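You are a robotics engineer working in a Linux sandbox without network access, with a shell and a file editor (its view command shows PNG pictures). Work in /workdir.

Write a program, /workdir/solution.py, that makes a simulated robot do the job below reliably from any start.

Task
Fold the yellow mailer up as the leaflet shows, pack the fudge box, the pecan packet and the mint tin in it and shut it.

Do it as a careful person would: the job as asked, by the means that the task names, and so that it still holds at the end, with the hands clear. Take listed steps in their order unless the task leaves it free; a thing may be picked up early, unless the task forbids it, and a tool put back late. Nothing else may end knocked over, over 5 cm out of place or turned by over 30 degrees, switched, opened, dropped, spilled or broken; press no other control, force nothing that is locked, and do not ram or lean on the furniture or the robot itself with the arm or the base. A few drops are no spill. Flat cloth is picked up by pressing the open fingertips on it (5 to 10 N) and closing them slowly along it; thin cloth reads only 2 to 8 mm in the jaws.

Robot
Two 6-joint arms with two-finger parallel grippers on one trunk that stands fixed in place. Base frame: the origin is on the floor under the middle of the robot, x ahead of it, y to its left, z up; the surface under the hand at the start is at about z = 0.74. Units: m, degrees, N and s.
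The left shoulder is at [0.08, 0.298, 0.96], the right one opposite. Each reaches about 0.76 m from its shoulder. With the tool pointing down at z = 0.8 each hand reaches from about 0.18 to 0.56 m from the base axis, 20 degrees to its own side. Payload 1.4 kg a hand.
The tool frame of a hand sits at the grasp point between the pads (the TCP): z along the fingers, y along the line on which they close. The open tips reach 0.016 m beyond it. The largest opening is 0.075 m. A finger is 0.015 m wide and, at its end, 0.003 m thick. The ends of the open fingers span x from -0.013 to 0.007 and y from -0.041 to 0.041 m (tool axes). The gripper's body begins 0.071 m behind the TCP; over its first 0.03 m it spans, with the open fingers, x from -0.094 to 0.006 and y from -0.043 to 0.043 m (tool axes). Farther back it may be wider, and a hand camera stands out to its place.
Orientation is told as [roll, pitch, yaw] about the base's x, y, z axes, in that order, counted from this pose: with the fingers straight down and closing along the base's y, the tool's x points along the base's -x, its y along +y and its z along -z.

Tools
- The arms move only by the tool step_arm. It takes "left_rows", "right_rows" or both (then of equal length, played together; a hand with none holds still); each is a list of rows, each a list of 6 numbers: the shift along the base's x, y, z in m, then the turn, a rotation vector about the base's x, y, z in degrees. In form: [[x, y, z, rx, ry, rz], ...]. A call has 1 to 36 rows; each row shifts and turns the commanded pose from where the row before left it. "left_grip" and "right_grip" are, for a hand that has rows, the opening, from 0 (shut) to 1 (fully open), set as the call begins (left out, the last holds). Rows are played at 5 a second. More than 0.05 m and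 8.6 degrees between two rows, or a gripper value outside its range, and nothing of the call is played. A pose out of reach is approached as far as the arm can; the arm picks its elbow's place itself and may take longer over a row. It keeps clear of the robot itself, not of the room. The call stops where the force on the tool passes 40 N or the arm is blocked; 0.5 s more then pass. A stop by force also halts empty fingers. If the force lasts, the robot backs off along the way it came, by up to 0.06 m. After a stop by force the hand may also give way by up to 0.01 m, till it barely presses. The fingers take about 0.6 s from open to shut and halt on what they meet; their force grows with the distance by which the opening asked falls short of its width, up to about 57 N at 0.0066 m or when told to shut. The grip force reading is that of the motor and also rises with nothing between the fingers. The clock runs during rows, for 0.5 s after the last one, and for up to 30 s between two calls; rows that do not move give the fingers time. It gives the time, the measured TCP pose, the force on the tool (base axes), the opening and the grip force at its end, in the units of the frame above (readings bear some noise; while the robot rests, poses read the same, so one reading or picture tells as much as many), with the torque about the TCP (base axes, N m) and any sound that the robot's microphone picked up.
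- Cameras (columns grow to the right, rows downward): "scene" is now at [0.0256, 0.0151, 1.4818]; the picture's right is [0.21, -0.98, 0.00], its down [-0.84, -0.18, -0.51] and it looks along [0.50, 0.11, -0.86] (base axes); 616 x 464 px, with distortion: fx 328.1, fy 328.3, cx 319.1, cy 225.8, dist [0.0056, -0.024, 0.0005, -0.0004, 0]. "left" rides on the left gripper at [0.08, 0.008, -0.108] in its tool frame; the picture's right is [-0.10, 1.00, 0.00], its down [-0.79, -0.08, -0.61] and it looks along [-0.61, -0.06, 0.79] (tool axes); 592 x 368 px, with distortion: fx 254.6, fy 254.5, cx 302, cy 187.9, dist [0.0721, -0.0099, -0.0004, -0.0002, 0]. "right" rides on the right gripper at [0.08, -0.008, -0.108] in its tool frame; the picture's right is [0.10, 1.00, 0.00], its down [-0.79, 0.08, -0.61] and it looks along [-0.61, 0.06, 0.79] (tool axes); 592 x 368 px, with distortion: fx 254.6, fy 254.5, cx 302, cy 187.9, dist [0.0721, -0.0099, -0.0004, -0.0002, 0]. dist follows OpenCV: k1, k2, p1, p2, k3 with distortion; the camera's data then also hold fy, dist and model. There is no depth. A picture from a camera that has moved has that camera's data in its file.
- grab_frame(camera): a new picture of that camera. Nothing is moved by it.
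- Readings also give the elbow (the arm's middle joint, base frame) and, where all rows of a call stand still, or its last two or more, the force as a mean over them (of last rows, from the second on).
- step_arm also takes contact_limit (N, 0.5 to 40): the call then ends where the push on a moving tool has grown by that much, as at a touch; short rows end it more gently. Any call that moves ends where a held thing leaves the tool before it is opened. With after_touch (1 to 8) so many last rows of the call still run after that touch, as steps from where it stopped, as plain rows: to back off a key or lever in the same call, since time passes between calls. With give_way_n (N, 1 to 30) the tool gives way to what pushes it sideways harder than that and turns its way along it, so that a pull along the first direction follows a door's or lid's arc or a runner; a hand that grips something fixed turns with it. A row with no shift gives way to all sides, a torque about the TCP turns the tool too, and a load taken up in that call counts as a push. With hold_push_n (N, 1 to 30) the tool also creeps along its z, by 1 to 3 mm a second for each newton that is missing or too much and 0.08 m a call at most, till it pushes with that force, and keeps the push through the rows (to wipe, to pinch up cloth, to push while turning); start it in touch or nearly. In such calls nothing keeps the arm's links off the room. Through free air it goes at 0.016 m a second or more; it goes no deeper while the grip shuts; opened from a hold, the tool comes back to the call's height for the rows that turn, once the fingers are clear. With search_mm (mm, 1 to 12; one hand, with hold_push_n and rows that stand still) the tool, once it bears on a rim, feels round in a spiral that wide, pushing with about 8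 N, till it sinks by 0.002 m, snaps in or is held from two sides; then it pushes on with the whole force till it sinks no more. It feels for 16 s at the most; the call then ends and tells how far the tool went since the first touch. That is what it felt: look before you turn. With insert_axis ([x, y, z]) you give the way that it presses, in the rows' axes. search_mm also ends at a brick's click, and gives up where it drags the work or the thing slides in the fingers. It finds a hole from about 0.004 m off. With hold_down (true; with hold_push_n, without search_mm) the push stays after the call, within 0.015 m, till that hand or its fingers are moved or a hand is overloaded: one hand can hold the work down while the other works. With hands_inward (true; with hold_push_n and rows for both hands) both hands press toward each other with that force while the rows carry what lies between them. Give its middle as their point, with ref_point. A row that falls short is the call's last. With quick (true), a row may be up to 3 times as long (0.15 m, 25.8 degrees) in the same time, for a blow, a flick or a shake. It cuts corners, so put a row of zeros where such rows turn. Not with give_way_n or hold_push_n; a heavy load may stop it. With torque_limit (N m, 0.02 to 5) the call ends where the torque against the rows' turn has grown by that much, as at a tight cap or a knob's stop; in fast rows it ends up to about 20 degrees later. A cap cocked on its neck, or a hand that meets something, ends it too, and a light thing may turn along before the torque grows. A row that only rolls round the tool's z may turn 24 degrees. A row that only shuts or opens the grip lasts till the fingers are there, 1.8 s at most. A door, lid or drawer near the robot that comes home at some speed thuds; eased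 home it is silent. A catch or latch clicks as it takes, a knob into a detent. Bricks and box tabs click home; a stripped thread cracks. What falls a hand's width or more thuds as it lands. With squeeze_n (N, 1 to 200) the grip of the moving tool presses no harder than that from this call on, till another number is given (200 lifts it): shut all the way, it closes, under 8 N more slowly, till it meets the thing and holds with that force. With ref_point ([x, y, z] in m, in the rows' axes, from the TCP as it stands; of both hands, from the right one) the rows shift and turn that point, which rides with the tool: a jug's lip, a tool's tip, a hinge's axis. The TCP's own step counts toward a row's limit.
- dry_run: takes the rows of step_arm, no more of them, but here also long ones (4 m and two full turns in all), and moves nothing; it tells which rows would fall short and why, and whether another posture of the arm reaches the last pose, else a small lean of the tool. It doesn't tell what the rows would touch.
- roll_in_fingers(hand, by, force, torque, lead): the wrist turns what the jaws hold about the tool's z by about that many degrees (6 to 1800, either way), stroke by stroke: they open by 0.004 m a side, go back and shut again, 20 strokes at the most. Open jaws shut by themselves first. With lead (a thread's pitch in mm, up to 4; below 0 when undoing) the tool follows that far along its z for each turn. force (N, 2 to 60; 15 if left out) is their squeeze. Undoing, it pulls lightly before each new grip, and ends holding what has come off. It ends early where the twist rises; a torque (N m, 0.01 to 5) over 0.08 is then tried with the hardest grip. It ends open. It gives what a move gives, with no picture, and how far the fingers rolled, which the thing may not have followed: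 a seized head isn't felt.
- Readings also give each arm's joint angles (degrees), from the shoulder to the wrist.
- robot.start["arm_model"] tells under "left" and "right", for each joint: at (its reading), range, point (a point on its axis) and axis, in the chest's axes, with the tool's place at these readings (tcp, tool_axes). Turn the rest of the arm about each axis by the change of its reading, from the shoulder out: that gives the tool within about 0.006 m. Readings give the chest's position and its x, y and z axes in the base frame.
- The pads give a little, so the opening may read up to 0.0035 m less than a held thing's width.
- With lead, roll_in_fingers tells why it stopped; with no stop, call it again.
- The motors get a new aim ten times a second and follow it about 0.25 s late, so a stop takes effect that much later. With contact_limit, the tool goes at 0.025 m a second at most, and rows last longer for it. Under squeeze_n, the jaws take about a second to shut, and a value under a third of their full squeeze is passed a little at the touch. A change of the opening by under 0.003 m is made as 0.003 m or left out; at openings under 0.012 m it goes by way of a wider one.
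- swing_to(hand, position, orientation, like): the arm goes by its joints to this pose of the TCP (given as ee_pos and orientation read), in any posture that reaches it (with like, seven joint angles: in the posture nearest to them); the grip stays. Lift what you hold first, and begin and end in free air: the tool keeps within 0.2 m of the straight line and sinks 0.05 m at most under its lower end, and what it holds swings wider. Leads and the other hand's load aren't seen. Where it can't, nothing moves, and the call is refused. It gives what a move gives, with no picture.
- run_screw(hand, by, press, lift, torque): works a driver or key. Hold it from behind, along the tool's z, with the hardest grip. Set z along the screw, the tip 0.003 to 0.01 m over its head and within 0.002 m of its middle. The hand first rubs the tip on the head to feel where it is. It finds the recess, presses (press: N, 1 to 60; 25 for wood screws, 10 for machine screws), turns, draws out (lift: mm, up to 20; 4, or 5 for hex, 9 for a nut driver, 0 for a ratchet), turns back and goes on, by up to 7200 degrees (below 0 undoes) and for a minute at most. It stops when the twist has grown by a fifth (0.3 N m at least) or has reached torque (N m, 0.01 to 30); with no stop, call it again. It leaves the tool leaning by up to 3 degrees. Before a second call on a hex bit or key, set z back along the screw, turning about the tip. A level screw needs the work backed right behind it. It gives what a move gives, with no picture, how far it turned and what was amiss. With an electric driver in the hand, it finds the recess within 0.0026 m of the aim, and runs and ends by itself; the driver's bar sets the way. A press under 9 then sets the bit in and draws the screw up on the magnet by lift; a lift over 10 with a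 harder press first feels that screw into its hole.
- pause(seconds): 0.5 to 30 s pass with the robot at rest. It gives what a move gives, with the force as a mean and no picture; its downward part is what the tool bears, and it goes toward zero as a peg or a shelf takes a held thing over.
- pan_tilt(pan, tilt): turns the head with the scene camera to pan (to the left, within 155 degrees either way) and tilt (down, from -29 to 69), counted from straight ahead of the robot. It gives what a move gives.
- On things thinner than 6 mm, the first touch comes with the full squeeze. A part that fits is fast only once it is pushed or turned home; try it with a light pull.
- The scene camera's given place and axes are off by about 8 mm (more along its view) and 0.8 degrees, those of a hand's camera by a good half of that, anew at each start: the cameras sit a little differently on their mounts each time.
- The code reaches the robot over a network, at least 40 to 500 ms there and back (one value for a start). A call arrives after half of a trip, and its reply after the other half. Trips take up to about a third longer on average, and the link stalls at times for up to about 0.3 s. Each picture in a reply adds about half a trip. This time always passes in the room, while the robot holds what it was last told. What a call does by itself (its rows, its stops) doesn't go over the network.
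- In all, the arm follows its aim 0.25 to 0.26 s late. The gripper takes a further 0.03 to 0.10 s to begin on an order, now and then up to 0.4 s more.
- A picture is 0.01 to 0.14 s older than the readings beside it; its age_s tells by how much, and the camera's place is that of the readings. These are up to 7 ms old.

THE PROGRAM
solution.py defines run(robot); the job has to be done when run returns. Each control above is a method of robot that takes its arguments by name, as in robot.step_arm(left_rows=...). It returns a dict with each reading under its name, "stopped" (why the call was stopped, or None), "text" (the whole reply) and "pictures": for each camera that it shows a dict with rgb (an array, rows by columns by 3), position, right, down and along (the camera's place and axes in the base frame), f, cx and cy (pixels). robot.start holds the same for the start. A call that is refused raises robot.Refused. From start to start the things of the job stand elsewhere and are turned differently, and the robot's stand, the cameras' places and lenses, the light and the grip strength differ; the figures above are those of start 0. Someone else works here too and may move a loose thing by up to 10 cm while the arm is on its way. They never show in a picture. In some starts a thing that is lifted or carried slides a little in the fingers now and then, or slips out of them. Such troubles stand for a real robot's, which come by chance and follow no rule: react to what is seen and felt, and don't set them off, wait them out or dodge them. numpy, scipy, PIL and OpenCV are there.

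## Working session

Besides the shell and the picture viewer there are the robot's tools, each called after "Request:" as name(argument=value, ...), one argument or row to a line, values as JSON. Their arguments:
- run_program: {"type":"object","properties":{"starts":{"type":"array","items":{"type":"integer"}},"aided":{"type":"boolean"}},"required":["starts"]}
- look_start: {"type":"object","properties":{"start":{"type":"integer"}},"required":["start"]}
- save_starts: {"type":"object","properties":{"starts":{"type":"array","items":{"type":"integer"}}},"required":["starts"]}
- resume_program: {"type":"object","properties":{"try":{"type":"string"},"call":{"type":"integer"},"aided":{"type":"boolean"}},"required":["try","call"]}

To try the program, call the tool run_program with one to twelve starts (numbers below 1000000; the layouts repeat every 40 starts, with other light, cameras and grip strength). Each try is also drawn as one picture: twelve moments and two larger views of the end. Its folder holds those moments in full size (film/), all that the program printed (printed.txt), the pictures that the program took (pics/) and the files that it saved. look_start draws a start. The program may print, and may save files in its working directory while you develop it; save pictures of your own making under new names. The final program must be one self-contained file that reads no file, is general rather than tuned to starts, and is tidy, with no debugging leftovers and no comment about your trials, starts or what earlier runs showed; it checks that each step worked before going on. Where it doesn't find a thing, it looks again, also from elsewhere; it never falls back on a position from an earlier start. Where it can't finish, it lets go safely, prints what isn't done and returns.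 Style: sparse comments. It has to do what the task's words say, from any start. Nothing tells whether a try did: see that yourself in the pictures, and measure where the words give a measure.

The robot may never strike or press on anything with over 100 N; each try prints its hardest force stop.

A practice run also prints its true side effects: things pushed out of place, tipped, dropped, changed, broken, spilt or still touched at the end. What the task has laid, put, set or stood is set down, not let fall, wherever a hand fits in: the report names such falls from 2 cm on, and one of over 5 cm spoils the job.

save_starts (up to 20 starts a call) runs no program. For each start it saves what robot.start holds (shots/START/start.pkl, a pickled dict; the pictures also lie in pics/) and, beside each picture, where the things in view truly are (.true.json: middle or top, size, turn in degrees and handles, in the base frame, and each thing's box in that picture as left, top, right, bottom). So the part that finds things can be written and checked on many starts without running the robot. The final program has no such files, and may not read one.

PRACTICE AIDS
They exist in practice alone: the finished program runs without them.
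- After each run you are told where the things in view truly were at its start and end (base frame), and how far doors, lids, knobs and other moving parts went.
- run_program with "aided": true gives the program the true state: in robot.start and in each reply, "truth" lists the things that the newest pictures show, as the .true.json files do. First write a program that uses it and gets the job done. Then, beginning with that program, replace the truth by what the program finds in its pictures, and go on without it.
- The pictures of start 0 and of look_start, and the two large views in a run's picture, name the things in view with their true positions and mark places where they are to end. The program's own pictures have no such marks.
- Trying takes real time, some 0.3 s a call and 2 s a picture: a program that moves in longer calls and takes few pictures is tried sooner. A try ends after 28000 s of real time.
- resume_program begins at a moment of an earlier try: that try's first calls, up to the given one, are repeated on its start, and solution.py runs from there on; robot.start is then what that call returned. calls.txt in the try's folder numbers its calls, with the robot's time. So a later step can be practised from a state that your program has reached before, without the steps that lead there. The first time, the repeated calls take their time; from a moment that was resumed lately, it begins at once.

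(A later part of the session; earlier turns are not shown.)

```bash
cd /workdir && cat see.py
```

```text
from core import *
from scipy.ndimage import map_coordinates

TABLE = .74
MM = .001
HALF = 1.35
ITEMS = {'fudge box': (85, 48, 18), 'pecan packet': (75, 50, 17), 'mint tin': (70, 44, 17)}
REDNESS = {'fudge box': (-.04, .39), 'pecan packet': (.39, 2), 'mint tin': (-2, -.12)}
FINGER = (0, .01, .002), (.05, .052, .02), (.075, .105, .035), (.095, .105, .04)


def mirrored(half):
    return half + [(-x, y) for x, y in half[::-1]]


def make_panels():
    """Each panel's parent, a point and the direction of its crease, and its outline, in mm on the flat blank."""
    panels = {
        'base': (None, (0, 0), X, mirrored([(93.4, -54), (93.4, 54)])),
        'front': ('base', (0, -54), -X, mirrored([(4, -108.6), (9, -112.5), (11, -119), (90, -119), (90, -54)])),
        'back': ('base', (0, 54), X, mirrored([(90, 54), (90, 119)])),
        'lid': ('back', (0, 119), X, mirrored([(82, 119), (82, 223.7)])),
        'flap': ('lid', (0, 223.7), X, mirrored([(77, 223.7), (77, 264), (74.6, 273), (68, 279.4), (59, 281.8)]))}
    ear = [(90, 57), (136, 57), (138.3, 60), (138.3, 104), (116, 117), (90, 117.5)]
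    wing = [(82, 121), (95, 124), (110, 134), (125, 150), (137.7, 168), (137.7, 199), (82, 216.5)]
    for side, s in SIGN.items():
        for name, parent, outline in (
                ('front ear', 'front', [(x, -y) for x, y in ear]), ('back ear', 'back', ear), ('wing', 'lid', wing),
                ('wall', 'base', [(93.4, -55.4), (158.3, -55.4), (158.3, 55.4), (93.4, 55.4)]),
                ('rim', side + ' wall', [(158.3, -50.8), (165.1, -50.8), (165.1, 50.8), (158.3, 50.8)]),
                ('liner', side + ' rim', [(165.1, -50.8), (228, -49.5), (228, 49.5), (165.1, 50.8)])):
            panels[f'{side} {name}'] = parent, (s * outline[0][0], 0), -s * Y, [(s * x, y) for x, y in outline]
    for name, (parent, point, axis, outline) in panels.items():
        order = 1 if cv2.contourArea(np.float32(outline), True) > 0 else -1
        panels[name] = parent, np.r_[point, 0.], axis, np.c_[outline[::order], np.zeros(len(outline))]
    return panels


PANELS = make_panels()


def fold(angles):
    """Each panel's axes and origin in the mailer's frame."""
    frames = {'base': (np.eye(3), HALF * Z)}
    for name, (parent, point, axis, _) in PANELS.items():
        if parent:
            (R, t), bend = frames[parent], turn(axis, angles.get(name, 0))
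            frames[name] = R @ bend, t + R @ (point - bend @ point)
    return frames


def border(outline, step=4):
    """Points along an outline, with its directions and the outward ones."""
    marks = []
    for a, b in zip(outline, np.roll(outline, -1, 0)):
        n = max(1, int(np.linalg.norm(b - a) / step))
        marks += [(a + (b - a) * (k + .5) / n, unit(b - a), np.cross(unit(b - a), Z)) for k in range(n)]
    return np.swapaxes(marks, 0, 1)


BORDERS = {name: border(panel[3]) for name, panel in PANELS.items()}


def least_squares(residuals, x, rounds=3):
    for _ in range(rounds):
        r = residuals(x)
        J = np.array([residuals(x + 1e-5 * e) - r for e in np.eye(len(x))]).T / 1e-5
        w = (1 + r ** 2 / 4) ** -.5
        x = x - np.linalg.lstsq(J * w[:, None], r * w, rcond=None)[0]
    return x


class View:
    """A picture with its camera."""

    def __init__(self, picture):
        self.rgb = picture['rgb']
        self.p = np.array(picture['position'], float)
        self.R = Rotation.from_matrix(np.array([picture[k] for k in ('right', 'down', 'along')]).T).as_matrix()
        self.told = self.p, self.R
        self.K = np.array([[picture['f'], 0, picture['cx']], [0, picture.get('fy', picture['f']), picture['cy']], [0, 0, 1.]])
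        self.dist = np.array(picture.get('dist', [0] * 5), float)
        r, g, b = np.moveaxis(self.rgb.astype(np.float32), 2, 0)
        self.yellow = np.minimum(r, 1.4 * g) - b
        self.share = self.yellow / (np.maximum(r, g) + 12)
        self.hidden = np.zeros(r.shape, np.uint8)

    def project(self, points):
        c = (points - self.p) @ self.R
        x, y = np.moveaxis(c[..., :2] / np.maximum(c[..., 2:], .001), -1, 0)
        k1, k2, p1, p2, k3 = self.dist
        r = np.minimum(x * x + y * y, 3)
        gain = 1 + r * (k1 + r * (k2 + r * k3))
        bent = np.stack([x * gain + 2 * p1 * x * y + p2 * (r + 2 * x * x), y * gain + 2 * p2 * x * y + p1 * (r + 2 * y * y)], -1)
        return np.clip(bent * np.diag(self.K)[:2] + self.K[:2, 2], -3000, 3000)

    def on_plane(self, pixels, z):
        flat = cv2.undistortPoints(np.array(pixels, float).reshape(-1, 1, 2), self.K, self.dist).reshape(-1, 2)
        rays = np.c_[flat, np.ones(len(flat))] @ self.R.T
        return self.p + rays * (z - self.p[2]) / rays[:, 2:]

    def sample(self, image, pixels, outside=0):
        return map_coordinates(image, [pixels[..., 1], pixels[..., 0]], order=1, cval=outside, output=np.float32)

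    def evidence(self):
        return np.float32(np.where(self.share > .42, 1, np.where(self.rgb.max(2) > 30, -1, 0)) * (self.hidden == 0))

    def clear(self, pixels):
        return self.sample(self.hidden, pixels, 1) == 0

    def grid(self, middle, reach, cell, z):
        """The points of a level grid about the middle, and their pixels; reach and cell are in mm."""
        x, y = np.meshgrid(*[m + MM * cell * np.arange(-(r // cell), r // cell + 1) for m, r in zip(middle, reach * np.ones(2))])
        points = np.stack([x, y, np.full(x.shape, z)], -1)
        return points, self.project(points)

    def hide_limb(self, a, b, radius):
        for point in np.linspace(a, b, 12):
            cv2.circle(self.hidden, np.int32(self.project(point)), int(radius * self.K[0, 0] / max((point - self.p) @ self.R[:, 2], .1)), 1, -1)

    def hide_hand(self, tip, R, width, margin=8):
        mask = np.zeros_like(self.hidden)
        parts = [[(x, y, -up) for up in (.078, .11) for x in (-.105, .006) for y in (-.055, .055)]]
        for s in (-1, 1):
            parts.append([point for up, back, thick in FINGER for point in ((.005, s * width / 2, -up), (.005, s * (width / 2 + thick), -up), (-back, s * width / 2, -up))])
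        for part in parts:
            cv2.fillConvexPoly(mask, cv2.convexHull(np.int32(self.project(tip + np.array(part) @ R.T))), 1)
        self.hidden |= cv2.dilate(mask, np.ones((2 * margin + 1,) * 2))

    def apex(self, near):
        """Where a fingertip ends in front of the card, close to that pixel."""
        u, v = np.meshgrid(near[0] + np.arange(-30, 30, .25), near[1] + np.arange(-26, 26, .25))
        yellow = self.sample(self.yellow, np.stack([u, v], -1))
        card = self.sample(self.share, np.stack([u, v], -1)) > .45
        if card.mean() < .5:
            return None
        level = cv2.blur(yellow * card, (41, 41)) / (cv2.blur(np.float32(card), (41, 41)) + 1e-6)
        labels = cv2.connectedComponents(np.uint8(yellow <= np.maximum(.55 * level, 15)))[1]
        finger = labels == np.bincount(labels[-1][labels[-1] > 0], minlength=2)[1:].argmax() + 1
        if not finger.any():
            return None
        top = v[finger].min()
        end, stem = finger & (v < top + 1.5), finger & (abs(v - top - 6) < .5)
        if top < v.min() + 2 or not stem.any() or np.ptp(u[stem]) > 14 or abs(u[stem].mean() - u[end].mean()) > 4:
            return None
        return np.array([u[end].mean(), top])


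def flat_shape(yaw, cell=4, size=300):
    image = np.zeros((2 * size // cell + 1,) * 2, np.float32)
    for panel in PANELS.values():
        cv2.fillPoly(image, [np.int32((panel[3] @ turn(Z, yaw).T + size)[:, :2] / cell * 16)], 1, shift=4)
    return image


def find_blank(view, middle, reach, yaws, cell=4):
    """The place and turn at which the flat blank covers the yellow best, and the share of it that is seen yellow."""
    points, pixels = view.grid(middle, reach + 300, cell, TABLE + .0027)
    evidence = np.float32(np.where(view.sample(view.share, pixels) > .42, 1, -.4) * view.clear(pixels))
    best = -np.inf,
    for yaw in yaws:
        shape = flat_shape(yaw, cell)
        _, score, _, (i, j) = cv2.minMaxLoc(cv2.matchTemplate(evidence, shape, cv2.TM_CCORR))
        best = max(best, (score / shape.sum(), *points[j + 300 // cell, i + 300 // cell, :2], yaw))
    return np.array([best[1], best[2], TABLE]), best[3], best[0]


def flat_outline():
    shape, marks = flat_shape(0, 1), np.concatenate(list(BORDERS.values()), 1)
    outside = [shape[tuple(np.int32(np.round(marks[0] + d * marks[2] + 300))[:, 1::-1].T)] == 0 for d in (2, 4, 6)]
    return marks[:, np.all(outside, 0)]


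OUTLINE = flat_outline()


def outward(view, points, along, out):
    """The pixels of points on an edge, the outward directions there, and the pixels per mm."""
    pixels = view.project(points)
    step = view.project(points + MM * along) - pixels
    scale = np.linalg.norm(step, axis=1, keepdims=True) + 1e-9
    across = step[:, ::-1] * [1, -1] / scale
    return pixels, across * np.sign(((view.project(points + MM * out) - pixels) * across).sum(1, keepdims=True)), scale


def match_edge(view, pixels, across, reach):
    """For pixels of the card's outline: the nearby edge of the yellow, and which were found."""
    steps = np.arange(-reach - 3, reach + 3.1, .5)
    line = pixels[:, None] + across[:, None] * steps[:, None]
    yellow, share = view.sample(view.yellow, line), view.sample(view.share, line)
    rows = np.arange(len(pixels))[:, None]
    window = (yellow[:, 4:-8] - yellow[:, 8:-4]).argmax(1)[:, None] + np.arange(1, 12)
    slope = yellow[rows, window]
    offset = steps[window[:, 0]] + .5 * np.clip((slope - slope[:, -1:]) / (slope[:, :1] - slope[:, -1:] + .001), 0, 1).sum(1) - .25
    found = (share[rows, window][:, 0] > .45) & (share[rows, window][:, -1] < .3) & view.clear(line[rows, window]).all(1) & view.clear(pixels)
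    return pixels + across * offset[:, None], found


def place_camera(view, t, R, spread=(.02, .05)):
    """Moves the camera to where it sees the flat blank as pictured; tells how much of the outline fits."""
    points, along, out = OUTLINE @ R.T
    points = t + MM * (points + 2 * HALF * Z)
    p, axes, x = view.p, view.R, np.zeros(6)

    def residuals(x):
        view.p, view.R = p + spread[0] * x[:3], rotation(spread[1] * x[3:]) @ axes
        return np.r_[((view.project(points) - edge) * across * np.sqrt(np.minimum(scale, 1))).sum(1)[found] / max(.5, reach / 4), x]
    for reach in (20, 20, 12, 8, 4, 3):
        pixels, across, scale = outward(view, points, along, out)
        edge, found = match_edge(view, pixels, across, reach)
        x = least_squares(residuals, x)
        misfit = residuals(x)[:-6]
    return int((abs(misfit) < 2.5).sum())


class Shape:
    """The partly folded mailer as a camera sees it."""

    def __init__(self, view, t, yaw, angles):
        self.view, self.t, self.yaw, self.angles = view, t, yaw, angles
        self.faces, R = {}, turn(Z, yaw)
        for name, (axes, origin) in fold(angles).items():
            axes, origin = R @ axes, t + MM * R @ origin
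            self.faces[name] = axes, origin + MM * HALF * axes[:, 2] * np.sign((view.p - origin) @ axes[:, 2])

    def changed(self, shift=0, yaw=0, angles={}):
        return Shape(self.view, self.t + shift, self.yaw + yaw, {**self.angles, **angles})

    def mask(self):
        mask = np.zeros_like(self.view.hidden)
        for name, (axes, origin) in self.faces.items():
            cv2.fillPoly(mask, [np.int32(16 * self.view.project(origin + MM * PANELS[name][3] @ axes.T))], 1, shift=4)
        return mask

    def marks(self):
        return np.concatenate([BORDERS[name] @ axes.T * [[[MM]], [[1]], [[1]]] + np.outer(X, origin)[:, None] for name, (axes, origin) in self.faces.items()], 1)

    def score(self, evidence):
        return float(evidence[self.mask() > 0].sum())

    def slid(self, evidence, reach):
        """The best score within so many pixels, and the shape that is moved there."""
        mask = self.mask()
        left, top, width, height = cv2.boundingRect(mask)
        area = np.pad(evidence, reach)[top:top + height + 2 * reach, left:left + width + 2 * reach]
        _, score, _, place = cv2.minMaxLoc(cv2.matchTemplate(area, np.float32(mask[top:top + height, left:left + width]), cv2.TM_CCORR))
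        middle = self.view.project(self.t + .02 * Z)
        return score, self.changed(np.diff(self.view.on_plane([middle, middle + place - reach], TABLE + .02), axis=0)[0])

    def fitted(self, expected, doubts):
        """The shape whose outline lies on the edges of the yellow, with its angles near those expected."""
        names, shape = list(doubts), self
        spread = np.array([doubts[name] for name in names], float)
        x = np.r_[0, 0, 0, [(self.angles[name] - expected[name]) / doubts[name] for name in names]]

        def build(x):
            return self.changed(np.r_[.02 * x[:2], 0], 5 * x[2], dict(zip(names, [expected[name] for name in names] + spread * x[3:])))

        def residuals(x):
            return np.r_[((self.view.project(build(x).marks()[0][used]) - edge[used]) * across[used]).sum(1) / max(.7, reach / 3), x]
        for reach in (5, 3, 2):
            mask, (pixels, across, _) = shape.mask(), outward(self.view, *shape.marks())
            edge, used = match_edge(self.view, pixels, across, reach)
            for step in (-2.5, 2, 4):
                used &= (self.view.sample(mask, pixels + step * across) > .5) == (step < 0)
            x = least_squares(residuals, x, 2)
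            shape = build(x)
        return shape


def find_mailer(view, t, yaw, expected, doubts):
    """The shape near the expected one that explains the yellow best, and the share of the yellow that it explains."""
    evidence, start = view.evidence(), Shape(view, t, yaw, expected)
    near = cv2.dilate(start.mask(), np.ones((101, 101)))
    total, best = (evidence[near > 0] > 0).sum() + 1, (-np.inf, start)
    loose = [name for name in doubts if doubts[name] > 5]

    def bend(shape):
        for name in loose:
            tries = [shape.changed(angles={name: a}) for a in np.arange(-2.5, 2.6, .25) * doubts[name] + expected[name] if -6 < a < 115]
            shape = max(tries, key=lambda s: s.score(evidence) - 12 * ((s.angles[name] - expected[name]) / doubts[name]) ** 2)
        return shape
    for yaws, reach in (([0], 4), (range(-12, 13, 4), 25), (range(-60, 61, 6), 60)):
        backs = expected['back'] + doubts['back'] * np.arange(-1.5, 1.6, .75) if 'back' in loose else [expected['back']]
        shape = max((start.changed(0, a, {'back': back}).slid(evidence, reach) for a in yaws for back in backs), key=lambda found: found[0])[1]
        shape = bend(bend(shape).slid(evidence, 5)[1]).fitted(expected, doubts)
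        best = max(best, (shape.score(evidence) / total, shape), key=lambda found: found[0])
        if best[0] > .9:
            break
    return best[1], best[0]


def find_leaflet(view):
    """The two ends of the foot of the white board that stands behind the work, or None."""
    points, pixels = view.grid((.72, 0), (260, 620), 4, TABLE)
    white = np.log(view.sample(view.rgb.min(2), pixels) + 12)
    u, v = np.meshgrid(*[np.arange(-240, 241, 4)] * 2)
    best = 0, None
    for yaw in range(-24, 25, 2):
        depth, along = u * cos(yaw) + v * sin(yaw), v * cos(yaw) - u * sin(yaw)
        steps = [(abs(along - middle) < 45) * np.sign(depth) * (abs(depth) < 18) for middle in (-135, -45, 45, 135)]
        steps += [(abs(depth - 30) < 20) * np.sign(190 - end * along) * (abs(end * along - 190) < 30) * 1 for end in (-1, 1)]
        steps = np.array([cv2.filter2D(white, -1, np.float32(step / (step > 0).sum())) for step in steps])
        score = (steps[:4].min(0) + steps.mean(0)) * (abs(points[..., 1]) < .42)
        if score.max() > best[0]:
            best = score.max(), points[np.unravel_index(score.argmax(), score.shape)] + np.outer([-.19, .19], turn(Z, yaw)[:, 1])
    return best


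def find_item(view, name, middle, reach, yaws, cell, floor=TABLE):
    """The score, place and turn of the best white label in a rim of that item's colour."""
    length, width, height = ITEMS[name]
    points, pixels = view.grid(middle, np.add(reach, 48), cell, floor + MM * height)
    image = np.stack([view.sample(view.rgb[..., k], pixels) for k in (0, 1)], -1) + 5
    pale = np.log(image.min(2) + 7)
    u, v = np.meshgrid(*[cell * np.arange(-(48 // cell), 48 // cell + 1)] * 2)
    best, inner = (-np.inf,), (slice(48 // cell, -(48 // cell)),) * 2
    for yaw in yaws:
        a, b = u * cos(yaw) + v * sin(yaw), v * cos(yaw) - u * sin(yaw)
        sides = []
        for out, along in ((a - .435 * length, b / width), (-a - .435 * length, b / width), (b - .39 * width, a / length), (-b - .39 * width, a / length)):
            kernel = -out * np.exp(-out ** 2 / 14) * (abs(along) < .36)
            sides.append(cv2.filter2D(pale, -1, kernel / np.where(kernel > 0, kernel[kernel > 0].sum(), -kernel[kernel < 0].sum()))[inner])
        rim = cv2.filter2D(image, -1, np.float32(abs(np.maximum(abs(a) - .435 * length, abs(b) - .39 * width) - 4) < 4))[inner]
        redness = np.log(rim[..., 0] / rim[..., 1])
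        score = (np.mean(sides, 0) + np.min(sides, 0)) * (redness > REDNESS[name][0]) * (redness < REDNESS[name][1])
        k = np.unravel_index(score.argmax(), score.shape)
        best = max(best, (score[k], points[inner][k] - MM * height * Z, yaw), key=lambda found: found[0])
    return best
```

```bash
cd /workdir && cat sight.py pack.py
```

```text
from see import *

VANTAGES = (55, 90, 180, .13), (75, 150, 120, .1), (55, 135, 230, .11), (70, 110, 70, .11), (40, 80, 170, .14)


def apart(shape, t, yaw):
    """How far, in mm, the mailer's flaps lie from where that place and turn would have them."""
    return np.linalg.norm(shape.t - t) / MM + 2 * abs(wrap(shape.yaw - yaw))


def hand_axes(back, camera):
    """Tool axes from the direction fingertip to wrist and the side on which the camera is to be."""
    z = -unit(back)
    x = unit(camera - z * (z @ camera))
    return np.array([x, np.cross(z, x), z]).T


def slope(elevation, azimuth):
    return np.array([cos(elevation) * cos(azimuth), cos(elevation) * sin(azimuth), sin(elevation)])


class Sight(Body):
    """Keeps the mailer's frame (t, R), and fits the arms and cameras to pictures of the flat blank."""

    def __init__(self, robot):
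        super().__init__(robot)
        self.start = {key: robot.start[key] for key in ('arm_model', 'chest axes', 'chest position')}
        self.error = {h: np.zeros(18) for h in HANDS}
        self.scene_error, self.backdrop = (np.zeros(3), np.eye(3)), 0
        self.angles, self.doubts = dict.fromkeys(PANELS, 0.), {}

    def mount(self, hand, error):
        """A hand camera's place and axes, seen from the fingertips."""
        s = -SIGN[hand]
        along = unit([-.609, -.06 * s, .791])
        right = unit(np.cross([-.787, -.078 * s, -.612], along))
        return [.08, .0078 * s, -.1083] - TIP + error[12:15], rotation(error[15:]) @ np.array([right, np.cross(along, right), along]).T

    def look(self, camera):
        return self.view(camera, self.call('grab_frame', camera=camera)['pictures'][camera])

    def view(self, camera, picture):
        view = View(picture)
        if camera == 'scene':
            view.p, view.R = view.p + self.scene_error[0], self.scene_error[1] @ view.R
            view.hidden |= self.backdrop
            for hand in HANDS:
                (tip, R), elbow = self.felt(hand), np.array(self.reply[hand + '_elbow'])
                view.hide_hand(tip, R, self.reply[hand + '_grip_width'], 4)
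                for limb in ((self.arm[hand].real.points[0], elbow, .075), (elbow, tip + R @ [-.04, 0, -.25], .07), (tip + R @ [-.04, 0, -.13], tip + R @ [-.06, 0, -.22], .08),
                             (tip + R @ [0, 0, -.128], tip + R @ [.083, 0, -.128], .028)):
                    view.hide_limb(*limb)
            return view
        arm = self.arm[camera]
        place, axes = self.mount(camera, np.zeros(18))
        view.q = arm.read.solve(view.p - view.R @ axes.T @ place, view.R @ axes.T, arm.joints(self.reply), .1)[0]
        view.tip, view.tool = arm.place(view.q)
        place, axes = self.mount(camera, self.error[camera])
        view.p, view.R = view.tip + view.tool @ place, view.tool @ axes
        return view

    def note_backdrop(self, view, leaflet):
        """Keeps which pixels tell nothing of the mailer: the robot's chest, and yellow things beyond the work."""
        x, y = np.meshgrid(*map(np.arange, view.hidden.shape[::-1]))
        ground = view.on_plane(np.stack([x, y], -1), TABLE).reshape(*x.shape, 3)
        beyond = ((ground - leaflet[0]) @ unit(np.cross(leaflet[1] - leaflet[0], Z)) > .008) | (abs(ground[..., 1]) > .58)
        self.backdrop = cv2.dilate(np.uint8(beyond & (view.share > .33)), np.ones((5, 5))) | (ground[..., 0] < .21)

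    def away(self, *hands):
        self.play({h: self.swing(h, np.array([.25, -SIGN[h] * .45, 1.]), turn(Y, -20) @ DOWN) for h in hands or HANDS})

    def vantage(self, hand, target, back, camera, distance):
        """A pose from which the hand's camera sees the target past the fingertips."""
        R = hand_axes(back, camera)
        tip = target - distance * R @ unit([-.082, 0, .124])
        return tip, R

    def shoot(self, hand):
        view, width = self.look(hand), self.reply[hand + '_grip_width']
        corners = [np.array([.0065, s * (width / 2 + .001), 0]) for s in ((-1, 1) if width > .01 else (0,))]
        tips = [(corner, view.apex(view.project(view.tip + view.tool @ corner))) for corner in corners]
        view.hide_hand(view.tip, view.tool, width)
        t, yaw, _ = find_blank(view, self.t, 48, self.yaw() + np.arange(-8, 9, 2))
        R = turn(Z, yaw)
        if place_camera(view, t, R) >= 80:
            return dict(hand=hand, q=view.q, p=R.T @ (view.p - t), R=R.T @ view.R, lens=(view.K, view.dist), tips=[tip for tip in tips if tip[1] is not None])

    def yaw(self):
        return np.degrees(np.arctan2(self.R[1, 0], self.R[0, 0]))

    def adjust(self, shots, seen_from_above):
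        """Fits the arms' errors and the blank's place to the hand cameras' shots."""
        spread = np.r_[[.035] * 6, [.003] * 3, [.009] * 3, [.007] * 3, [.008] * 3]
        lens = View.__new__(View)

        def unpack(x):
            return dict(zip(HANDS, x[:36].reshape(2, 18) * spread)), seen_from_above.t + np.r_[.02 * x[36:38], 0], turn(Z, seen_from_above.yaw + 3 * x[38])

        def residuals(x):
            errors, t, R = unpack(x)
            chains, parts = {h: Chain(self.start, h, errors[h][:12]) for h in HANDS}, [x / 1.5]
            for shot in shots:
                tip, tool = chains[shot['hand']].forward(shot['q'])[:2]
                (lens.p, lens.R), (lens.K, lens.dist) = self.mount(shot['hand'], errors[shot['hand']]), shot['lens']
                seen = R @ shot['R'] @ lens.R.T
                parts += [(t + R @ shot['p'] - seen @ lens.p - tip) / .002, rotvec(seen @ tool.T) / .008]
                parts += [(lens.project(corner) - pixel) / .7 for corner, pixel in shot['tips']]
            return np.concatenate(parts)
        self.error, self.t, self.R = unpack(least_squares(residuals, np.zeros(39), 5))
        for h in HANDS:
            self.arm[h].real = Chain(self.start, h, self.error[h][:12])

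    def survey(self):
        """Finds the flat blank and the leaflet from above, then fits both arms and all cameras to the blank."""
        self.away()
        scene = self.look('scene')
        t, yaw, share = find_blank(scene, (.42, 0), 320, range(0, 360, 4))
        if share < .65:
            raise Trouble('the flat mailer is not in sight')
        self.find_leaflet(scene)
        blank, shots = Shape(scene, t, yaw, self.angles).fitted(self.angles, {}), []
        self.t, self.R = blank.t, turn(Z, blank.yaw)
        for hand in HANDS:
            s = -SIGN[hand]
            for elevation, azimuth, camera, distance in VANTAGES:
                for pull in (0, .04, .08, .12):
                    target = self.t + self.R @ [0, .02, 0] + pull * unit((self.arm[hand].real.points[0] - self.t) * [1, 1, 0])
                    try:
                        self.play({hand: self.swing(hand, *self.vantage(hand, target, slope(elevation, s * azimuth), slope(0, s * camera), distance))}, 3, **{hand + '_grip': 1})
                    except OutOfReach:
                        continue
                    shot = self.shoot(hand)
                    if apart(find_mailer(self.look('scene'), blank.t, blank.yaw, self.angles, {})[0], blank.t, blank.yaw) > 12:
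                        raise Moved('the mailer has moved')
                    if shot:
                        shots.append(shot)
                        self.adjust(shots, blank)
                    break
            self.away(hand)
            if sum(shot['hand'] == hand for shot in shots) < 2:
                raise Trouble(f'the {hand} camera does not see the mailer')
        scene = self.look('scene')
        if apart(find_mailer(scene, blank.t, blank.yaw, self.angles, {})[0], blank.t, blank.yaw) > 4:
            raise Moved('the mailer has moved')
        place_camera(scene, self.t, self.R, (.01, .025))
        self.scene_error = scene.p - scene.told[0], scene.R @ scene.told[1].T
        self.find_leaflet(scene)

    def find_leaflet(self, scene):
        score, foot = find_leaflet(scene)
        if score < .8:
            raise Trouble('the leaflet is not in sight')
        self.foot, self.leaflet, self.edge = foot, foot[:, 0].min(), foot[:, 0].mean() - .46
        self.note_backdrop(scene, foot)

    def expect(self, panel, angle, doubt=3):
        self.angles[panel], self.doubts[panel] = angle, doubt

    def glance(self):
        shape, share = find_mailer(self.look('scene'), self.t, self.yaw(), self.angles, self.doubts)
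        self.seen(shape, share)
        if share < .6:
            raise Trouble('the mailer does not look as it should')
        return shape

    def locate(self):
        """Finds the mailer and the angles of its doubtful panels from above; tells how far it is from where it was thought to be."""
        shape = self.glance()
        moved = apart(shape, self.t, self.yaw())
        self.t, self.R = shape.t, turn(Z, shape.yaw)
        self.angles.update({name: shape.angles[name] for name, doubt in self.doubts.items() if doubt > 5})
        self.doubts = {name: min(doubt, 10) for name, doubt in self.doubts.items()}
        return moved
from steps import *

LEAN = 33


def grasp(middle, yaw, lean):
    """The grip across an item whose underside has this middle; the hand leans along it, toward yaw."""
    along = slope(0, yaw)
    return middle + (.006 + .0065 * abs(sin(lean))) * Z - .005 * sin(lean) * along, hand_axes(Z * cos(lean) + along * sin(lean), along)


class Packer(Folder):
    def views(self):
        yield self.look('scene')
        for x, y in ((.27, .42), (.3, .25), (.52, .33)):
            for hand in HANDS:
                pose = self.vantage(hand, np.array([x, -SIGN[hand] * y, TABLE]), Z, -X if x > .4 else SIGN[hand] * -Y, .2)
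                if self.arm[hand].margin([pose]) > 0:
                    self.play({hand: self.swing(hand, *pose)}, 2, **{hand + '_grip': 1})
                    view = self.look(hand)
                    self.away(hand)
                    yield view

    def spot(self, *names):
        """Where these items lie on the table: the middle of the underside and the turn."""
        found = {}
        for view in self.views():
            for name in set(names) - set(found):
                reach = (self.leaflet - .1) / 2 / MM
                _, middle, yaw = find_item(view, name, (.13 + MM * reach, 0), (reach, 600), range(0, 180, 12), 3)
                score, middle, yaw = find_item(view, name, middle, 6, yaw + np.arange(-10, 11, 2), 1)
                self.seen_item(name, score, middle, yaw)
                if score > 1.15:
                    found[name] = middle, yaw
            if len(found) == len(names):
                self.items.update(found)
                return
        raise Trouble(f'the {min(set(names) - set(found))} is not in sight')

    def grasp_room(self, hand, middle, yaw, lean):
        tip, R = grasp(middle, yaw, lean)
        return self.arm[hand].margin([(tip, R), (tip + .035 * Z, R), (tip - .06 * R[:, 2] + .02 * Z, R)])

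    def plan_grasp(self, name, leans):
        middle, yaw = self.items[name]
        hands = HANDS if middle[1] > 0 else HANDS[::-1]
        for hand in hands[:1 + (abs(middle[1]) < .1)]:
            for lean in leans:
                room, best = max((self.grasp_room(hand, middle, a, lean), a) for a in (yaw, yaw + 180))
                if room > (3 if lean != LEAN else 6):
                    return hand, best, lean

    def pick(self, name, hand, yaw, lean):
        middle = self.items[name][0]
        tip, R = grasp(middle, yaw, lean)
        self.hover(hand, tip, R, .075, .02 * Z - .06 * R[:, 2])
        self.move(hand, (None,))
        score, middle, yaw = find_item(self.look(hand), name, middle, 20, yaw + np.arange(-10, 11, 2), 1)
        self.seen_item(name, score, middle, yaw)
        if score < 1:
            raise Moved(f'the {name} is not where it was')
        tip, R = grasp(middle, yaw, lean)
        self.move(hand, (tip - .03 * R[:, 2], R), (tip,), step=.02, hold=1)
        self.move(hand, (None,), grip=0, squeeze_n=15, hold=6)
        self.say('grip', hand)
        self.check_load(hand, name)
        self.loaded = True
        self.move(hand, (tip + .032 * Z,), step=.02)

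    def check_load(self, hand, name):
        if abs(self.width(hand) - MM * ITEMS[name][1]) > .006:
            raise Trouble(f'the {name} is not in the fingers')

    def set_down(self, hand, name, middle, yaw, lean):
        tip, R = grasp(middle, yaw, lean)
        self.move(hand, (tip + .01 * Z, R), (tip - .002 * Z,), (None, None, -2 * Z), step=.01, hold=1)
        self.say('set', hand)
        self.check_load(hand, name)
        if self.tip(hand)[2] > tip[2] + .009:
            return False
        self.loaded = False
        self.move(hand, (tip, R, 0 * Z), grip=(ITEMS[name][1] + 16) / 75, squeeze_n=200, hold=3)
        return True

    def clearance(self, middle):
        """How far a place is beyond the room that the flat blank needs where it lies and where it is turned."""
        if self.angles['front'] > 25:
            return np.linalg.norm(middle - self.t) - .25
        blank = self.t + self.outline() @ self.R.T
        return min(np.linalg.norm(middle[:2] - (.38, 0)) - .36, np.linalg.norm((blank - middle)[:, :2], axis=1).min() - .09)

    def berth(self, name, hand, lean):
        """A free place at that hand's side, where it can set the item down now and take it for packing later."""
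        others = np.array([middle for other, (middle, _) in self.items.items() if other != name] + [np.zeros(3)])
        places = [np.array([x, -SIGN[hand] * y, TABLE]) for x in np.arange(self.edge + .06, min(self.leaflet - .07, .55), .02) for y in np.arange(.3, .47, .02)]
        places = [p for p in places if np.linalg.norm(others - p, axis=1).min() > .105]
        places.sort(key=lambda p: np.linalg.norm(p - self.items[name][0]) - 8 * min(self.clearance(p), .02))
        for room in (12, 4):
            for place in places:
                for yaw in 180 + SIGN[hand] * np.array([20, 45]):
                    if self.grasp_room(hand, place, yaw, LEAN) > 14 and self.grasp_room(hand, place, yaw, lean) > room:
                        return place, yaw
        raise Trouble(f'there is no room for the {name}')

    def rake(self, name):
        """Draws an item that no hand can grip to where one can."""
        middle, yaw = self.items[name]
        hand = LEFT if middle[1] > 0 else RIGHT
        way = (self.arm[hand].real.points[0] + .36 * X - middle) * [1, 1, 0]
        heading = np.degrees(np.arctan2(way[1], way[0]))
        half = MM * min(ITEMS[name][0] / max(abs(cos(heading - yaw)), .01), ITEMS[name][1] / max(abs(sin(heading - yaw)), .01)) / 2
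        for lean in (0, 20, 30, 40, 50, 56):
            start = middle - unit(way) * (half + .014 + .014 * np.tan(np.radians(lean))) + .005 * Z
            end = start + unit(way) * min(.11, np.linalg.norm(way) + .015)
            for camera in (90, -90):
                R = hand_axes(slope(90 - lean, heading), slope(0, heading + camera))
                if start[0] < self.leaflet - .01 and self.arm[hand].margin([(start, R), (start + .04 * Z, R), (end, R)]) > 3:
                    self.hover(hand, start, R, 0, .08 * Z + .05 * unit(way))
                    self.move(hand, (start + .04 * Z, R), (start,), (end,), step=.01, hold=1)
                    self.say('raked', hand)
                    self.lift(hand, .02 * Z - .008 * unit(way), .08 * Z)
                    return self.away(hand)
        raise Trouble(f'the {name} is out of reach')

    def park(self, name):
        for _ in range(4):
            plan = self.plan_grasp(name, (0, 12, 24, -15, -30))
            if plan:
                break
            self.rake(name)
            self.spot(name)
        else:
            raise Trouble(f'the {name} is out of reach')
        hand, _, lean = plan
        place, yaw = self.berth(name, hand, lean)
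        self.pick(name, *plan)
        self.play({hand: self.glide(hand, *grasp(place + .032 * Z, yaw, lean))})
        if not self.set_down(hand, name, place, yaw, lean):
            raise Trouble(f'the {name} does not come down')
        self.lift(hand, .08 * Z)
        self.away(hand)
        self.items[name] = place, yaw

    def clear_table(self):
        self.locate()
        self.spot(*ITEMS)
        for name in sorted(ITEMS, key=lambda name: self.clearance(self.items[name][0])):
            middle = self.items[name][0]
            if self.clearance(middle) < -.01 and self.clearance(self.berth(name, LEFT if middle[1] > 0 else RIGHT, 0)[0]) > self.clearance(middle) + .02:
                self.park(name)

    def pack(self, name, floor):
        """Lays an item into the box, on what lies there, with its underside so many mm above the table."""
        self.spot(name)
        if not self.plan_grasp(name, [LEAN]):
            self.park(name)
            self.spot(name)
        plan = self.plan_grasp(name, [LEAN])
        if not plan:
            raise Trouble(f'the {name} does not lie as it should')
        hand = plan[0]
        self.pick(name, *plan)
        self.locate()

        def at(x, y, z):
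            return grasp(self.point(hand, x, y, z), self.yaw() - 90, LEAN)
        self.play({hand: self.glide(hand, *at(240, -20, 32))})
        self.move(hand, at(170, -20, 38), at(150, -20, 82), at(20, -20, 82), at(0, -5, 82))
        self.move(hand, at(0, 4, 78), step=.01, hold=1)
        self.say('over', hand)
        self.look(hand)
        if not self.set_down(hand, name, self.point(hand, 0, 4, floor), self.yaw() - 90, LEAN):
            raise Trouble(f'the {name} does not come down')
        self.move(hand, at(0, 0, floor + 30), at(0, -20, 90), at(160, -30, 110), step=.025)
        self.away(hand)
        del self.items[name]
```

```bash
cd /workdir && cat dbg.py full.py solution.py lidlog.sh last.sh mont.py; ls tmp | head -80
```

```text
import sys,pickle,glob,os,time,traceback,datetime
from core import *
from dev import tsum,SH
np.set_printoptions(precision=4,suppress=True,linewidth=200)
def readlog(d):
    f=open(sorted(glob.glob(f'/workdir/runs/{d}*/log.pkl'))[0],'rb'); o=[]
    while True:
        try: o.append(pickle.load(f))
        except Exception: return o
_out=[None]
import builtins
def print(*a,**k):
    builtins.print(*a,file=_out[0] or sys.stdout,flush=True)
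class Dbg:
    def dinit(s,resume=None):
        s.n=0; s.log=open('log.pkl','wb'); s.fake=type(s.robot).__name__=='Fake'; s.digest=[]; s.wall0=datetime.datetime.now()
        if not s.fake: _out[0]=open('dbg.txt','w')
        if isinstance(resume,list):
            def gap(r):
                e=[e for e in readlog(r[0]) if e['n']<=r[1]][-1]['d']
                return np.abs(np.array(e['start']['chest position'])-s.robot.start['chest position']).sum()*1e3+sum(np.abs(np.array(e['reply'][h+'_ee_pos'])-s.robot.start[h+'_ee_pos']).sum()*1e3 for h in HANDS)+abs(e['reply']['time']-s.robot.start['time'])/20
            resume=min(resume,key=gap); print('resumed',resume)
        if resume:
            L=readlog(resume[0]); last=[e for e in L if e['n']<=resume[1] and e['name']!='state' or e['n']==resume[1] and len(resume)>2 and e['args']==resume[2]][-1]
            last=[e for e in L if e['n']<=resume[1]][-1] if len(resume)==2 else last
            pickle.dump(last,s.log)
            s.__dict__.update(last['d']); s.n=resume[1]; s.digest=[]
            b=glob.glob(f'/workdir/runs/{resume[0]}*/backdrop.pkl')
            if b: s.backdrop=pickle.load(open(b[0],'rb')); pickle.dump(s.backdrop,open('backdrop.pkl','wb'))
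            if s.fake:
                for h in HANDS: s.robot.c[h]=list(s.arm[h].command); s.robot.q[h]=s.arm[h].q
    def dump(s,name='state',a=None):
        d={k:v for k,v in s.__dict__.items() if k not in('robot','log','n','fake','backdrop','digest','wall0') and not callable(v)}; d['reply']={k:v for k,v in s.reply.items() if k not in('pictures','arm_model')}
        pickle.dump(dict(n=s.n,name=name,args=a,d=d),s.log); s.log.flush()
    def call(s,name,**a):
        r=super().call(name,**a); s.n+=1
        s.dump(name,a)
        if name=='grab_frame' and not s.fake:
            p=r['pictures'][a['camera']]; pickle.dump(p,open(f"p{s.n:03d}_{a['camera']}.pkl",'wb'))
        ex=' '.join(l for l in r['text'].split('\n') if not l.startswith(('time','left_','right_','chest','head','left joints','right joints')))
        ex=re.sub(r'stops so far: \d+, the hardest at \d+ N','',ex)
        if ex.strip() and name!='grab_frame': print(f'  <{s.n}>',ex[:200])
        return r
    def say(s,tag,*hs):
        o=f'[{s.n}] {tag} '
        for h in hs:
            t=s.tip(h); e=s.arm[h].place()[0]-t; F=np.array(s.reply[h+'_force'])
            if hasattr(s,'R'): t,e,F=s.R.T@(t-s.t),s.R.T@e,s.R.T@F
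            o+=f'{h[0]}{np.round(t*1e3).astype(int)} e{np.round(e*1e3).astype(int)} F{np.round(F).astype(int)} w{s.reply[h+"_grip_width"]*1e3:.1f}/{s.reply[h+"_gripper_force"]:.0f} '.replace('  ',' ').replace('  ',' ').replace('[ ','[')
        print(o,'|',tsum(s.reply)); s.dump()
    def truthpose(s):
        for t in s.reply.get('truth',[]):
            if t['name']=='yellow mailer': return np.array([*t['centre'][:2],.74]),turn(Z,t['yaw'])
    def surveyed(s):
        s.gauge=(np.zeros(3),np.eye(3))
        if s.truthpose(): t,R=s.truthpose(); G=s.R@R.T; s.gauge=(s.t-G@t,G); s.note('SURVEY gauge',(s.t-t)*1e3,np.degrees(rotvec(G))[2:],'foot',s.foot[:,:2].ravel())
        pickle.dump(s.backdrop,open('backdrop.pkl','wb'))
    def note(s,*a):
        o=f"[{s.n}] {s.reply.get('time',0):.0f}s "+' '.join(str(np.round(np.array(x,float),2) if isinstance(x,(tuple,np.ndarray)) else x) for x in a); print(o); s.dump('state',str(a[0]))
        if a[0] in('TROUBLE','END'): s.digest.append(o+' | '+tsum(s.reply))
    def seen(s,shape,share):
        o=f'[{s.n}] see q{share:.2f} '
        if s.truthpose() and hasattr(s,'gauge'):
            t,R=s.truthpose(); t,R=s.gauge[0]+s.gauge[1]@t,s.gauge[1]@R
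            e=R.T@(shape.t-t)*1e3; a=wrap(shape.yaw-np.degrees(np.arctan2(R[1,0],R[0,0]))); o+=f'err({e[0]:.1f},{e[1]:.1f},{a:.1f}) '
            if np.linalg.norm(e)+2*abs(a)>9: s.digest.append(o)
        o+=f'moved {np.linalg.norm(shape.t-s.t)*1e3:.0f}/{wrap(shape.yaw-s.yaw()):.0f} '+' '.join(f'{SHORT[n]}~{shape.angles[n]:.0f}' for n,d in s.doubts.items() if d>5)
        print(o,'|',tsum(s.reply))
    def seen_item(s,name,score,middle,yaw):
        o=f'[{s.n}] item {name} {score:.2f} {middle[:2].round(3)} {yaw:.0f}'
        for t in s.reply.get('truth',[]):
            if t['name']==name: o+=f" err{np.round((middle-s.gauge[0]-s.gauge[1]@t['centre'])[:2]*1e3)} {wrap(yaw-t['yaw'],180):.0f} tilt {t['tilt']}"
        print(o)
    def guarded(s,f,*a):
        try: f(*a)
        except Exception as e:
            traceback.print_exc(file=_out[0] or sys.stdout,limit=-3); s.digest.append(f'[{s.n}] FAILED {e!r}')
        s.note('END',s.wall0.strftime('%H:%M:%S'),datetime.datetime.now().strftime('%H:%M:%S'))
        builtins.print('DIGEST\n'+'\n'.join(x[:170] for x in s.digest[-8:]))
NAMES={'front wall':'front','back wall':'back','lid':'lid','tuck flap':'flap'}
for h in HANDS: NAMES.update({f'{h} front ear':f'{h} front ear',f'{h} back ear':f'{h} back ear',f'{h} outer wall':f'{h} wall',f'{h} wall top':f'{h} rim',f'{h} inner wall':f'{h} liner',f'{h} lid wing':f'{h} wing'})
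SHORT={v:SH[k] for k,v in NAMES.items()}
def where(s): return '>'.join(f.name for f in traceback.extract_tb(sys.exc_info()[2])[2:])
Dbg.where=where
def rest_of_work(s,first):
    real=s.insist; on=[False]
    def insist(step,*a,**k):
        on[0]|=(step.__name__,*a)[:len(first.split())]==tuple(first.split())
        if on[0]: return real(step,*a,**k)
    s.insist=insist; s.surveyed=lambda:None; call=s.call; s.call=lambda n,**k: call(n,**k) if n!='pan_tilt' else None
    s.work(); del s.insist,s.surveyed,s.call
Dbg.rest_of_work=rest_of_work
import sys; sys.path.insert(0,'/workdir')
from dbg import *
from job import *
class B(Dbg,Job): pass
def run(robot):
    b=B(robot); b.dinit(); b.guarded(b.work)
import sys; sys.path.insert(0,'/workdir')
from dbg import *
from job import *
class B(Dbg,Job):
    def go(self):
        self.shut()
def run(robot):
    b=B(robot); b.dinit([('093_start0',421),('093_start3',494),('093_start7',423)]); b.guarded(b.go)
W=200 ./last.sh $1 | sed -E 's/ (F|B|lfe|rfe|lbe|rbe|lo|ro|lt|rt|li|ri|lw|rw)=[-0-9.]+//g; s/ w0.0\/[0-9]+ //g; s/ t0//; s/(follow .*\]) e\[[^]]*\]/\1/; s/  */ /g; s/([0-9]\.[0-9])[0-9]+/\1/g'
#!/bin/bash
# last.sh [run-prefix] : the debug log, tidied
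d=$(ls -d /workdir/runs/${1}* | tail -1)
sed -e 's/M\[[^]]*\] //' $d/dbg.txt | cut -c1-${W:-230}
import sys,glob
from PIL import Image,ImageDraw
# usage: mont.py out cols scale files...
out,cols,sc=sys.argv[1],int(sys.argv[2]),float(sys.argv[3])
fs=sys.argv[4:]
ims=[]
for f in fs:
    m=Image.open(f).convert('RGB')
    if f.endswith('left.png') or f.endswith('right.png'): m=m.rotate(180)
    m=m.resize((int(m.width*sc),int(m.height*sc)),Image.LANCZOS)
    ImageDraw.Draw(m).text((3,3),f.split('/')[-1],fill=(0,255,0)); ims.append(m)
w=max(m.width for m in ims);h=max(m.height for m in ims)
W=Image.new('RGB',(w*cols,h*((len(ims)+cols-1)//cols)))
for i,m in enumerate(ims): W.paste(m,((i%cols)*w,(i//cols)*h))
W.save(out)
a.png
a.py
a.txt
an.py
an2.py
an3.py
an4.py
an5.py
an6.py
b.txt
b1.txt
b2.txt
backdrop.pkl
c.png
c2.png
cal.pkl
cal0.py
cal1.py
cal2.pkl
cal2.py
cal3.pkl
cal3.py
cal4.py
chk.py
crops.py
data.pkl
data.py
drift.py
drift2.py
fit0.py
fr.pkl
g.py
guard.py
guard2.py
h1.py
h2.py
hand.py
items.py
l.py
lab.py
lay.py
leaf.png
lid2.py
lid3.py
lidreach.py
lidreach2.py
log.pkl
m.png
m0.png
m1.png
m2.png
plansim.py
r.py
raw.py
reach1.py
rect.py
s1.py
scan1.py
scan2.py
scan3.py
scan4.py
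shut_wrap.py
spans.py
t_items.py
t_loc.py
t_tint.py
tab.py
tab2.py
top.py
```

```bash
cd /workdir && ./lidlog.sh 097 | cut -c1-170 | head -120
```

```text
resumed ('093_start0', 421)
[425] planted l[25 75 8] e[-1 2 -5] F[2 0 16] | y-86 L=65 
[429] bent l[26 71 6] e[-2 6 -3] F[1 1 18]r[-7 -83 50] e[-5 4 -2] F[8 -11 11] | y-87 L=86 T=48 
[433] before r[-10 -109 83] e[-2 2 5] F[1 -1 1] | y-87 L=79 T=22 
[434] follow [-1 -6 -2] r[-11 -99 88] F[1 -1 0] | y-87 L=79 T=22 
[435] follow [ 0 -10 -6] r[-12 -93 91] F[0 0 0] | y-87 L=79 T=22 
[436] follow [ -2 -11 -5] r[-10 -91 83] F[1 0 1] | y-87 L=79 T=22 
[437] follow [ -1 -11 -9] r[-11 -90 80] F[1 -1 2] | y-87 L=79 T=23 
[438] follow [ 0 -10 -7] r[-12 -89 71] F[0 1 1] | y-87 L=83 T=23 
[439] follow [ 0 -6 -2] r[-12 -87 66] F[1 -2 1] | y-87 L=86 T=24 
[440] follow [ 2 -4 -1] r[-14 -85 65] F[1 -2 2] | y-87 L=86 T=24 
[441] follow [ 3 -2 0] r[-15 -82 64] F[0 -3 2] | y-87 L=87 T=24 
[442] follow [ 3 -1 -2] r[-15 -77 66] F[0 -3 2] | y-87 L=87 T=24 
[443] follow [ 2 -1 -1] r[-14 -73 67] F[0 -2 3] | y-87 L=87 T=24 
[444] follow [1 0 0] r[-13 -68 69] F[-1 -2 1] | y-87 L=87 T=23 
[445] follow [0 0 0] r[-12 -64 72] F[1 -3 0] | y-87 L=87 T=22 
[446] follow [-1 4 1] r[-11 -61 71] F[1 -5 2] | y-87 L=87 T=22 
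[447] follow [0 9 2] r[-12 -60 71] F[4 -8 6] | y-87 L=88 T=20 
[451] 857s lid 80.3 17.0 [ 0.2 -13.5 0. ] 3.0
[451] looked | y-87 L=78 T=19 
[454] before r[-9 -116 53] e[-3 2 5] F[1 -1 1] | y-87 L=78 T=19 
[455] follow [-1 -2 0] r[-11 -110 56] F[0 -2 1] | y-87 L=78 T=21 
[456] follow [-1 -1 1] r[-11 -108 54] F[1 -5 0] | y-87 L=78 T=23 
[457] follow [-2 2 3] r[-10 -107 56] F[0 -6 -1] | y-87 L=76 T=26 
[458] follow [-1 2 2] r[-11 -102 62] F[1 -8 -2] | y-87 L=71 T=36 
[459] follow [-1 -2 -1] r[-11 -93 65] F[1 -8 1] | y-87 t4 L=71 T=44 
[460] follow [-1 1 1] r[-11 -90 63] F[2 -8 1] | y-87 t5 L=71 T=49 
[461] follow [-1 -2 -1] r[-11 -81 65] F[2 -8 1] | y-87 t8 L=71 T=56 
[462] follow [-1 -3 -1] r[-11 -75 65] F[2 -8 1] | y-87 t10 L=70 T=62 
[463] follow [-1 -1 0] r[-11 -72 67] F[1 -7 0] | y-87 t11 L=70 T=64 
[464] follow [ 0 -2 0] r[-12 -67 70] F[1 -5 -1] | y-87 t11 L=67 T=70 
[465] follow [ 0 -5 -4] r[-12 -59 76] F[2 -6 -1] | y-87 t11 L=61 T=78 
[466] follow [ 1 -3 -3] r[-13 -55 75] F[1 -5 0] | y-87 t11 L=60 T=83 
[467] follow [ 1 -2 -2] r[-13 -49 75] F[1 -6 0] | y-87 t11 L=58 T=90 
[471] 887s lid 45.9 47.1 [-2.0 4.7 0. ] 3.5
[471] looked | y-86 L=46 
[474] before r[-11 -64 144] e[-1 3 4] F[1 0 0] | y-86 L=46 T=45 
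[475] follow [-2 1 4] r[-10 -64 137] F[0 0 1] | y-86 L=46 T=49 
[476] follow [-2 3 5] r[-10 -67 129] F[0 0 2] | y-86 L=49 T=52 
[477] follow [-2 3 4] r[-10 -67 124] F[2 -2 1] | y-86 L=50 T=56 
[478] follow [-3 2 4] r[-9 -65 117] F[0 -3 2] | y-86 L=52 T=60 
[479] follow [-3 1 3] r[-9 -63 112] F[2 -3 2] | y-86 L=52 T=67 
[480] follow [-2 1 3] r[-10 -61 108] F[2 -4 2] | y-86 L=53 T=73 
[481] follow [-2 1 1] r[-10 -58 105] F[1 -4 2] | y-86 L=53 T=78 
[482] follow [-1 0 0] r[-11 -54 100] F[1 -6 2] | y-86 L=53 T=86 
[483] follow [-1 0 1] r[-11 -50 98] F[1 -6 0] | y-86 L=53 T=92 
[484] follow [-1 -4 -3] r[-11 -42 101] F[2 -5 1] | y-86 L=49 T=104 
[485] follow [ 3 -11 -12] r[-15 -31 109] F[2 -5 2] | y-86 L=47 T=116 
[486] follow [ 11 -16 -23] r[-23 -28 115] F[0 -4 2] | y-86 L=44 T=117 
[487] follow [ 2 -12 -8] r[-14 -34 93] F[0 -2 1] | y-86 L=44 T=118 
[488] follow [-1 -9 -6] r[-11 -39 84] F[0 -1 2] | y-86 L=44 T=115 
[489] follow [-1 -6 -4] r[-11 -45 74] F[1 -1 2] | y-86 L=48 T=111 
[493] 919s lid 49.9 66.5 [-2.0 1.3 0. ] 2.8
[493] looked | y-86 L=49 
[496] before r[-11 -88 85] e[-1 2 3] F[1 -1 1] | y-86 L=49 T=66 
[497] follow [-1 -1 0] r[-11 -82 87] F[1 -2 1] | y-86 L=48 T=67 
[498] follow [-1 -5 -2] r[-11 -76 88] F[2 -3 1] | y-86 L=46 T=72 
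[499] follow [ 0 -8 -5] r[-12 -72 83] F[0 -1 1] | y-86 L=45 T=79 
[500] follow [ 0 -12 -9] r[-12 -66 80] F[-1 -1 0] | y-86 L=45 T=85 
[501] follow [ -1 -14 -10] r[-11 -63 74] F[0 -1 1] | y-86 L=45 T=88 
[502] follow [-1 -9 -4] r[-11 -69 68] F[1 0 1] | y-86 L=45 T=82 
[503] follow [-2 -6 -1] r[-10 -67 68] F[1 -2 1] | y-86 L=45 T=82 
[504] follow [-2 -2 4] r[-10 -66 65] F[1 -3 1] | y-86 L=45 T=85 
[505] follow [-1 -2 2] r[-11 -62 70] F[0 -2 -1] | y-86 L=42 T=88 
[506] follow [ 0 -2 -1] r[-12 -56 74] F[2 -3 0] | y-86 L=38 T=93 
[507] follow [0 0 2] r[-12 -51 71] F[1 -4 0] | y-86 L=37 T=99 
[511] 949s lid 32.0 69.3 [-2.2 -1.3 0. ] 4.4
[511] looked | y-85 L=32 T=66 
[514] before r[-9 -45 155] e[-3 3 2] F[1 -1 1] | y-85 L=32 T=66 
[515] follow [-2 3 4] r[-10 -46 146] F[2 -1 2] | y-85 L=34 T=69 
[516] follow [-2 3 4] r[-10 -47 140] F[2 -3 2] | y-85 L=35 T=74 
[517] follow [-3 2 5] r[-9 -44 133] F[1 -3 0] | y-85 L=36 T=82 
[518] follow [-2 -2 2] r[-10 -44 129] F[1 -3 1] | y-85 L=37 T=87 
[519] follow [-2 -3 1] r[-10 -46 122] F[1 0 1] | y-85 L=40 T=89 
[520] follow [-2 -3 -1] r[-10 -48 116] F[2 -1 2] | y-85 L=43 T=90 
[521] follow [-2 -3 -1] r[-10 -50 109] F[1 -1 2] | y-85 L=46 T=92 
[522] follow [-2 -5 -2] r[-10 -49 103] F[1 -1 1] | y-85 L=49 T=96 
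[523] follow [-2 -4 -1] r[-10 -46 101] F[2 -2 2] | y-85 L=49 T=101 
[524] follow [-1 -2 -2] r[-11 -43 100] F[2 -5 1] | y-85 L=49 T=105 
[525] follow [ 3 -6 -8] r[-15 -35 105] F[2 -4 1] | y-85 L=49 T=111 
[526] follow [ 11 -9 -17] r[-23 -35 109] F[0 -3 1] | y-85 L=49 T=110 
[527] follow [ 6 -5 -8] r[-18 -41 93] F[0 -1 1] | y-85 L=49 T=110 
[528] follow [ 0 -3 -3] r[-12 -45 81] F[1 -1 2] | y-85 L=49 T=110 
[529] follow [ 0 -5 -4] r[-12 -46 74] F[-1 -2 1] | y-85 L=50 T=109 
[533] 982s lid 51.2 66.4 [-1.7 2.1 0. ] 4.3
[533] looked | y-85 L=50 
[536] before r[-10 -87 84] e[-2 0 1] F[1 -1 0] | y-85 L=50 T=66 
[537] follow [-1 -2 -1] r[-11 -82 85] F[0 -3 1] | y-85 L=50 T=67 
[538] follow [-1 -4 0] r[-11 -79 83] F[2 -3 2] | y-85 L=50 T=71 
[539] follow [ 0 -11 -6] r[-12 -70 79] F[0 -1 0] | y-85 L=47 T=82 
[540] follow [ 1 -16 -11] r[-13 -62 75] F[0 -1 1] | y-85 L=46 T=90 
[541] follow [ 0 -12 -8] r[-12 -66 72] F[0 0 1] | y-84 L=46 T=85 
[542] follow [ 0 -6 -3] r[-12 -67 70] F[0 0 1] | y-84 L=46 T=83 
[543] follow [-1 -3 1] r[-11 -66 68] F[0 -3 1] | y-84 L=46 T=84 
[544] follow [-1 0 3] r[-11 -64 69] F[1 -2 -1] | y-84 L=46 T=86 
[545] follow [-1 0 0] r[-11 -58 72] F[0 -3 -1] | y-84 L=42 T=92 
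[546] follow [-1 1 2] r[-11 -52 71] F[1 -3 1] | y-84 L=39 T=99 
Traceback (most recent call last):
 File "/workdir/dbg.py", line 75, in guarded
 try: f(*a)
 ~^^^^
 File "solution.py", line 6, in go
 self.shut()
 ~~~~~~~~~^^
 File "/workdir/job.py", line 156, in shut
 raise Trouble('the flap does not go in')
core.Trouble: the flap does not go in
[547] 1004s END 03:19:02 03:22:05
```

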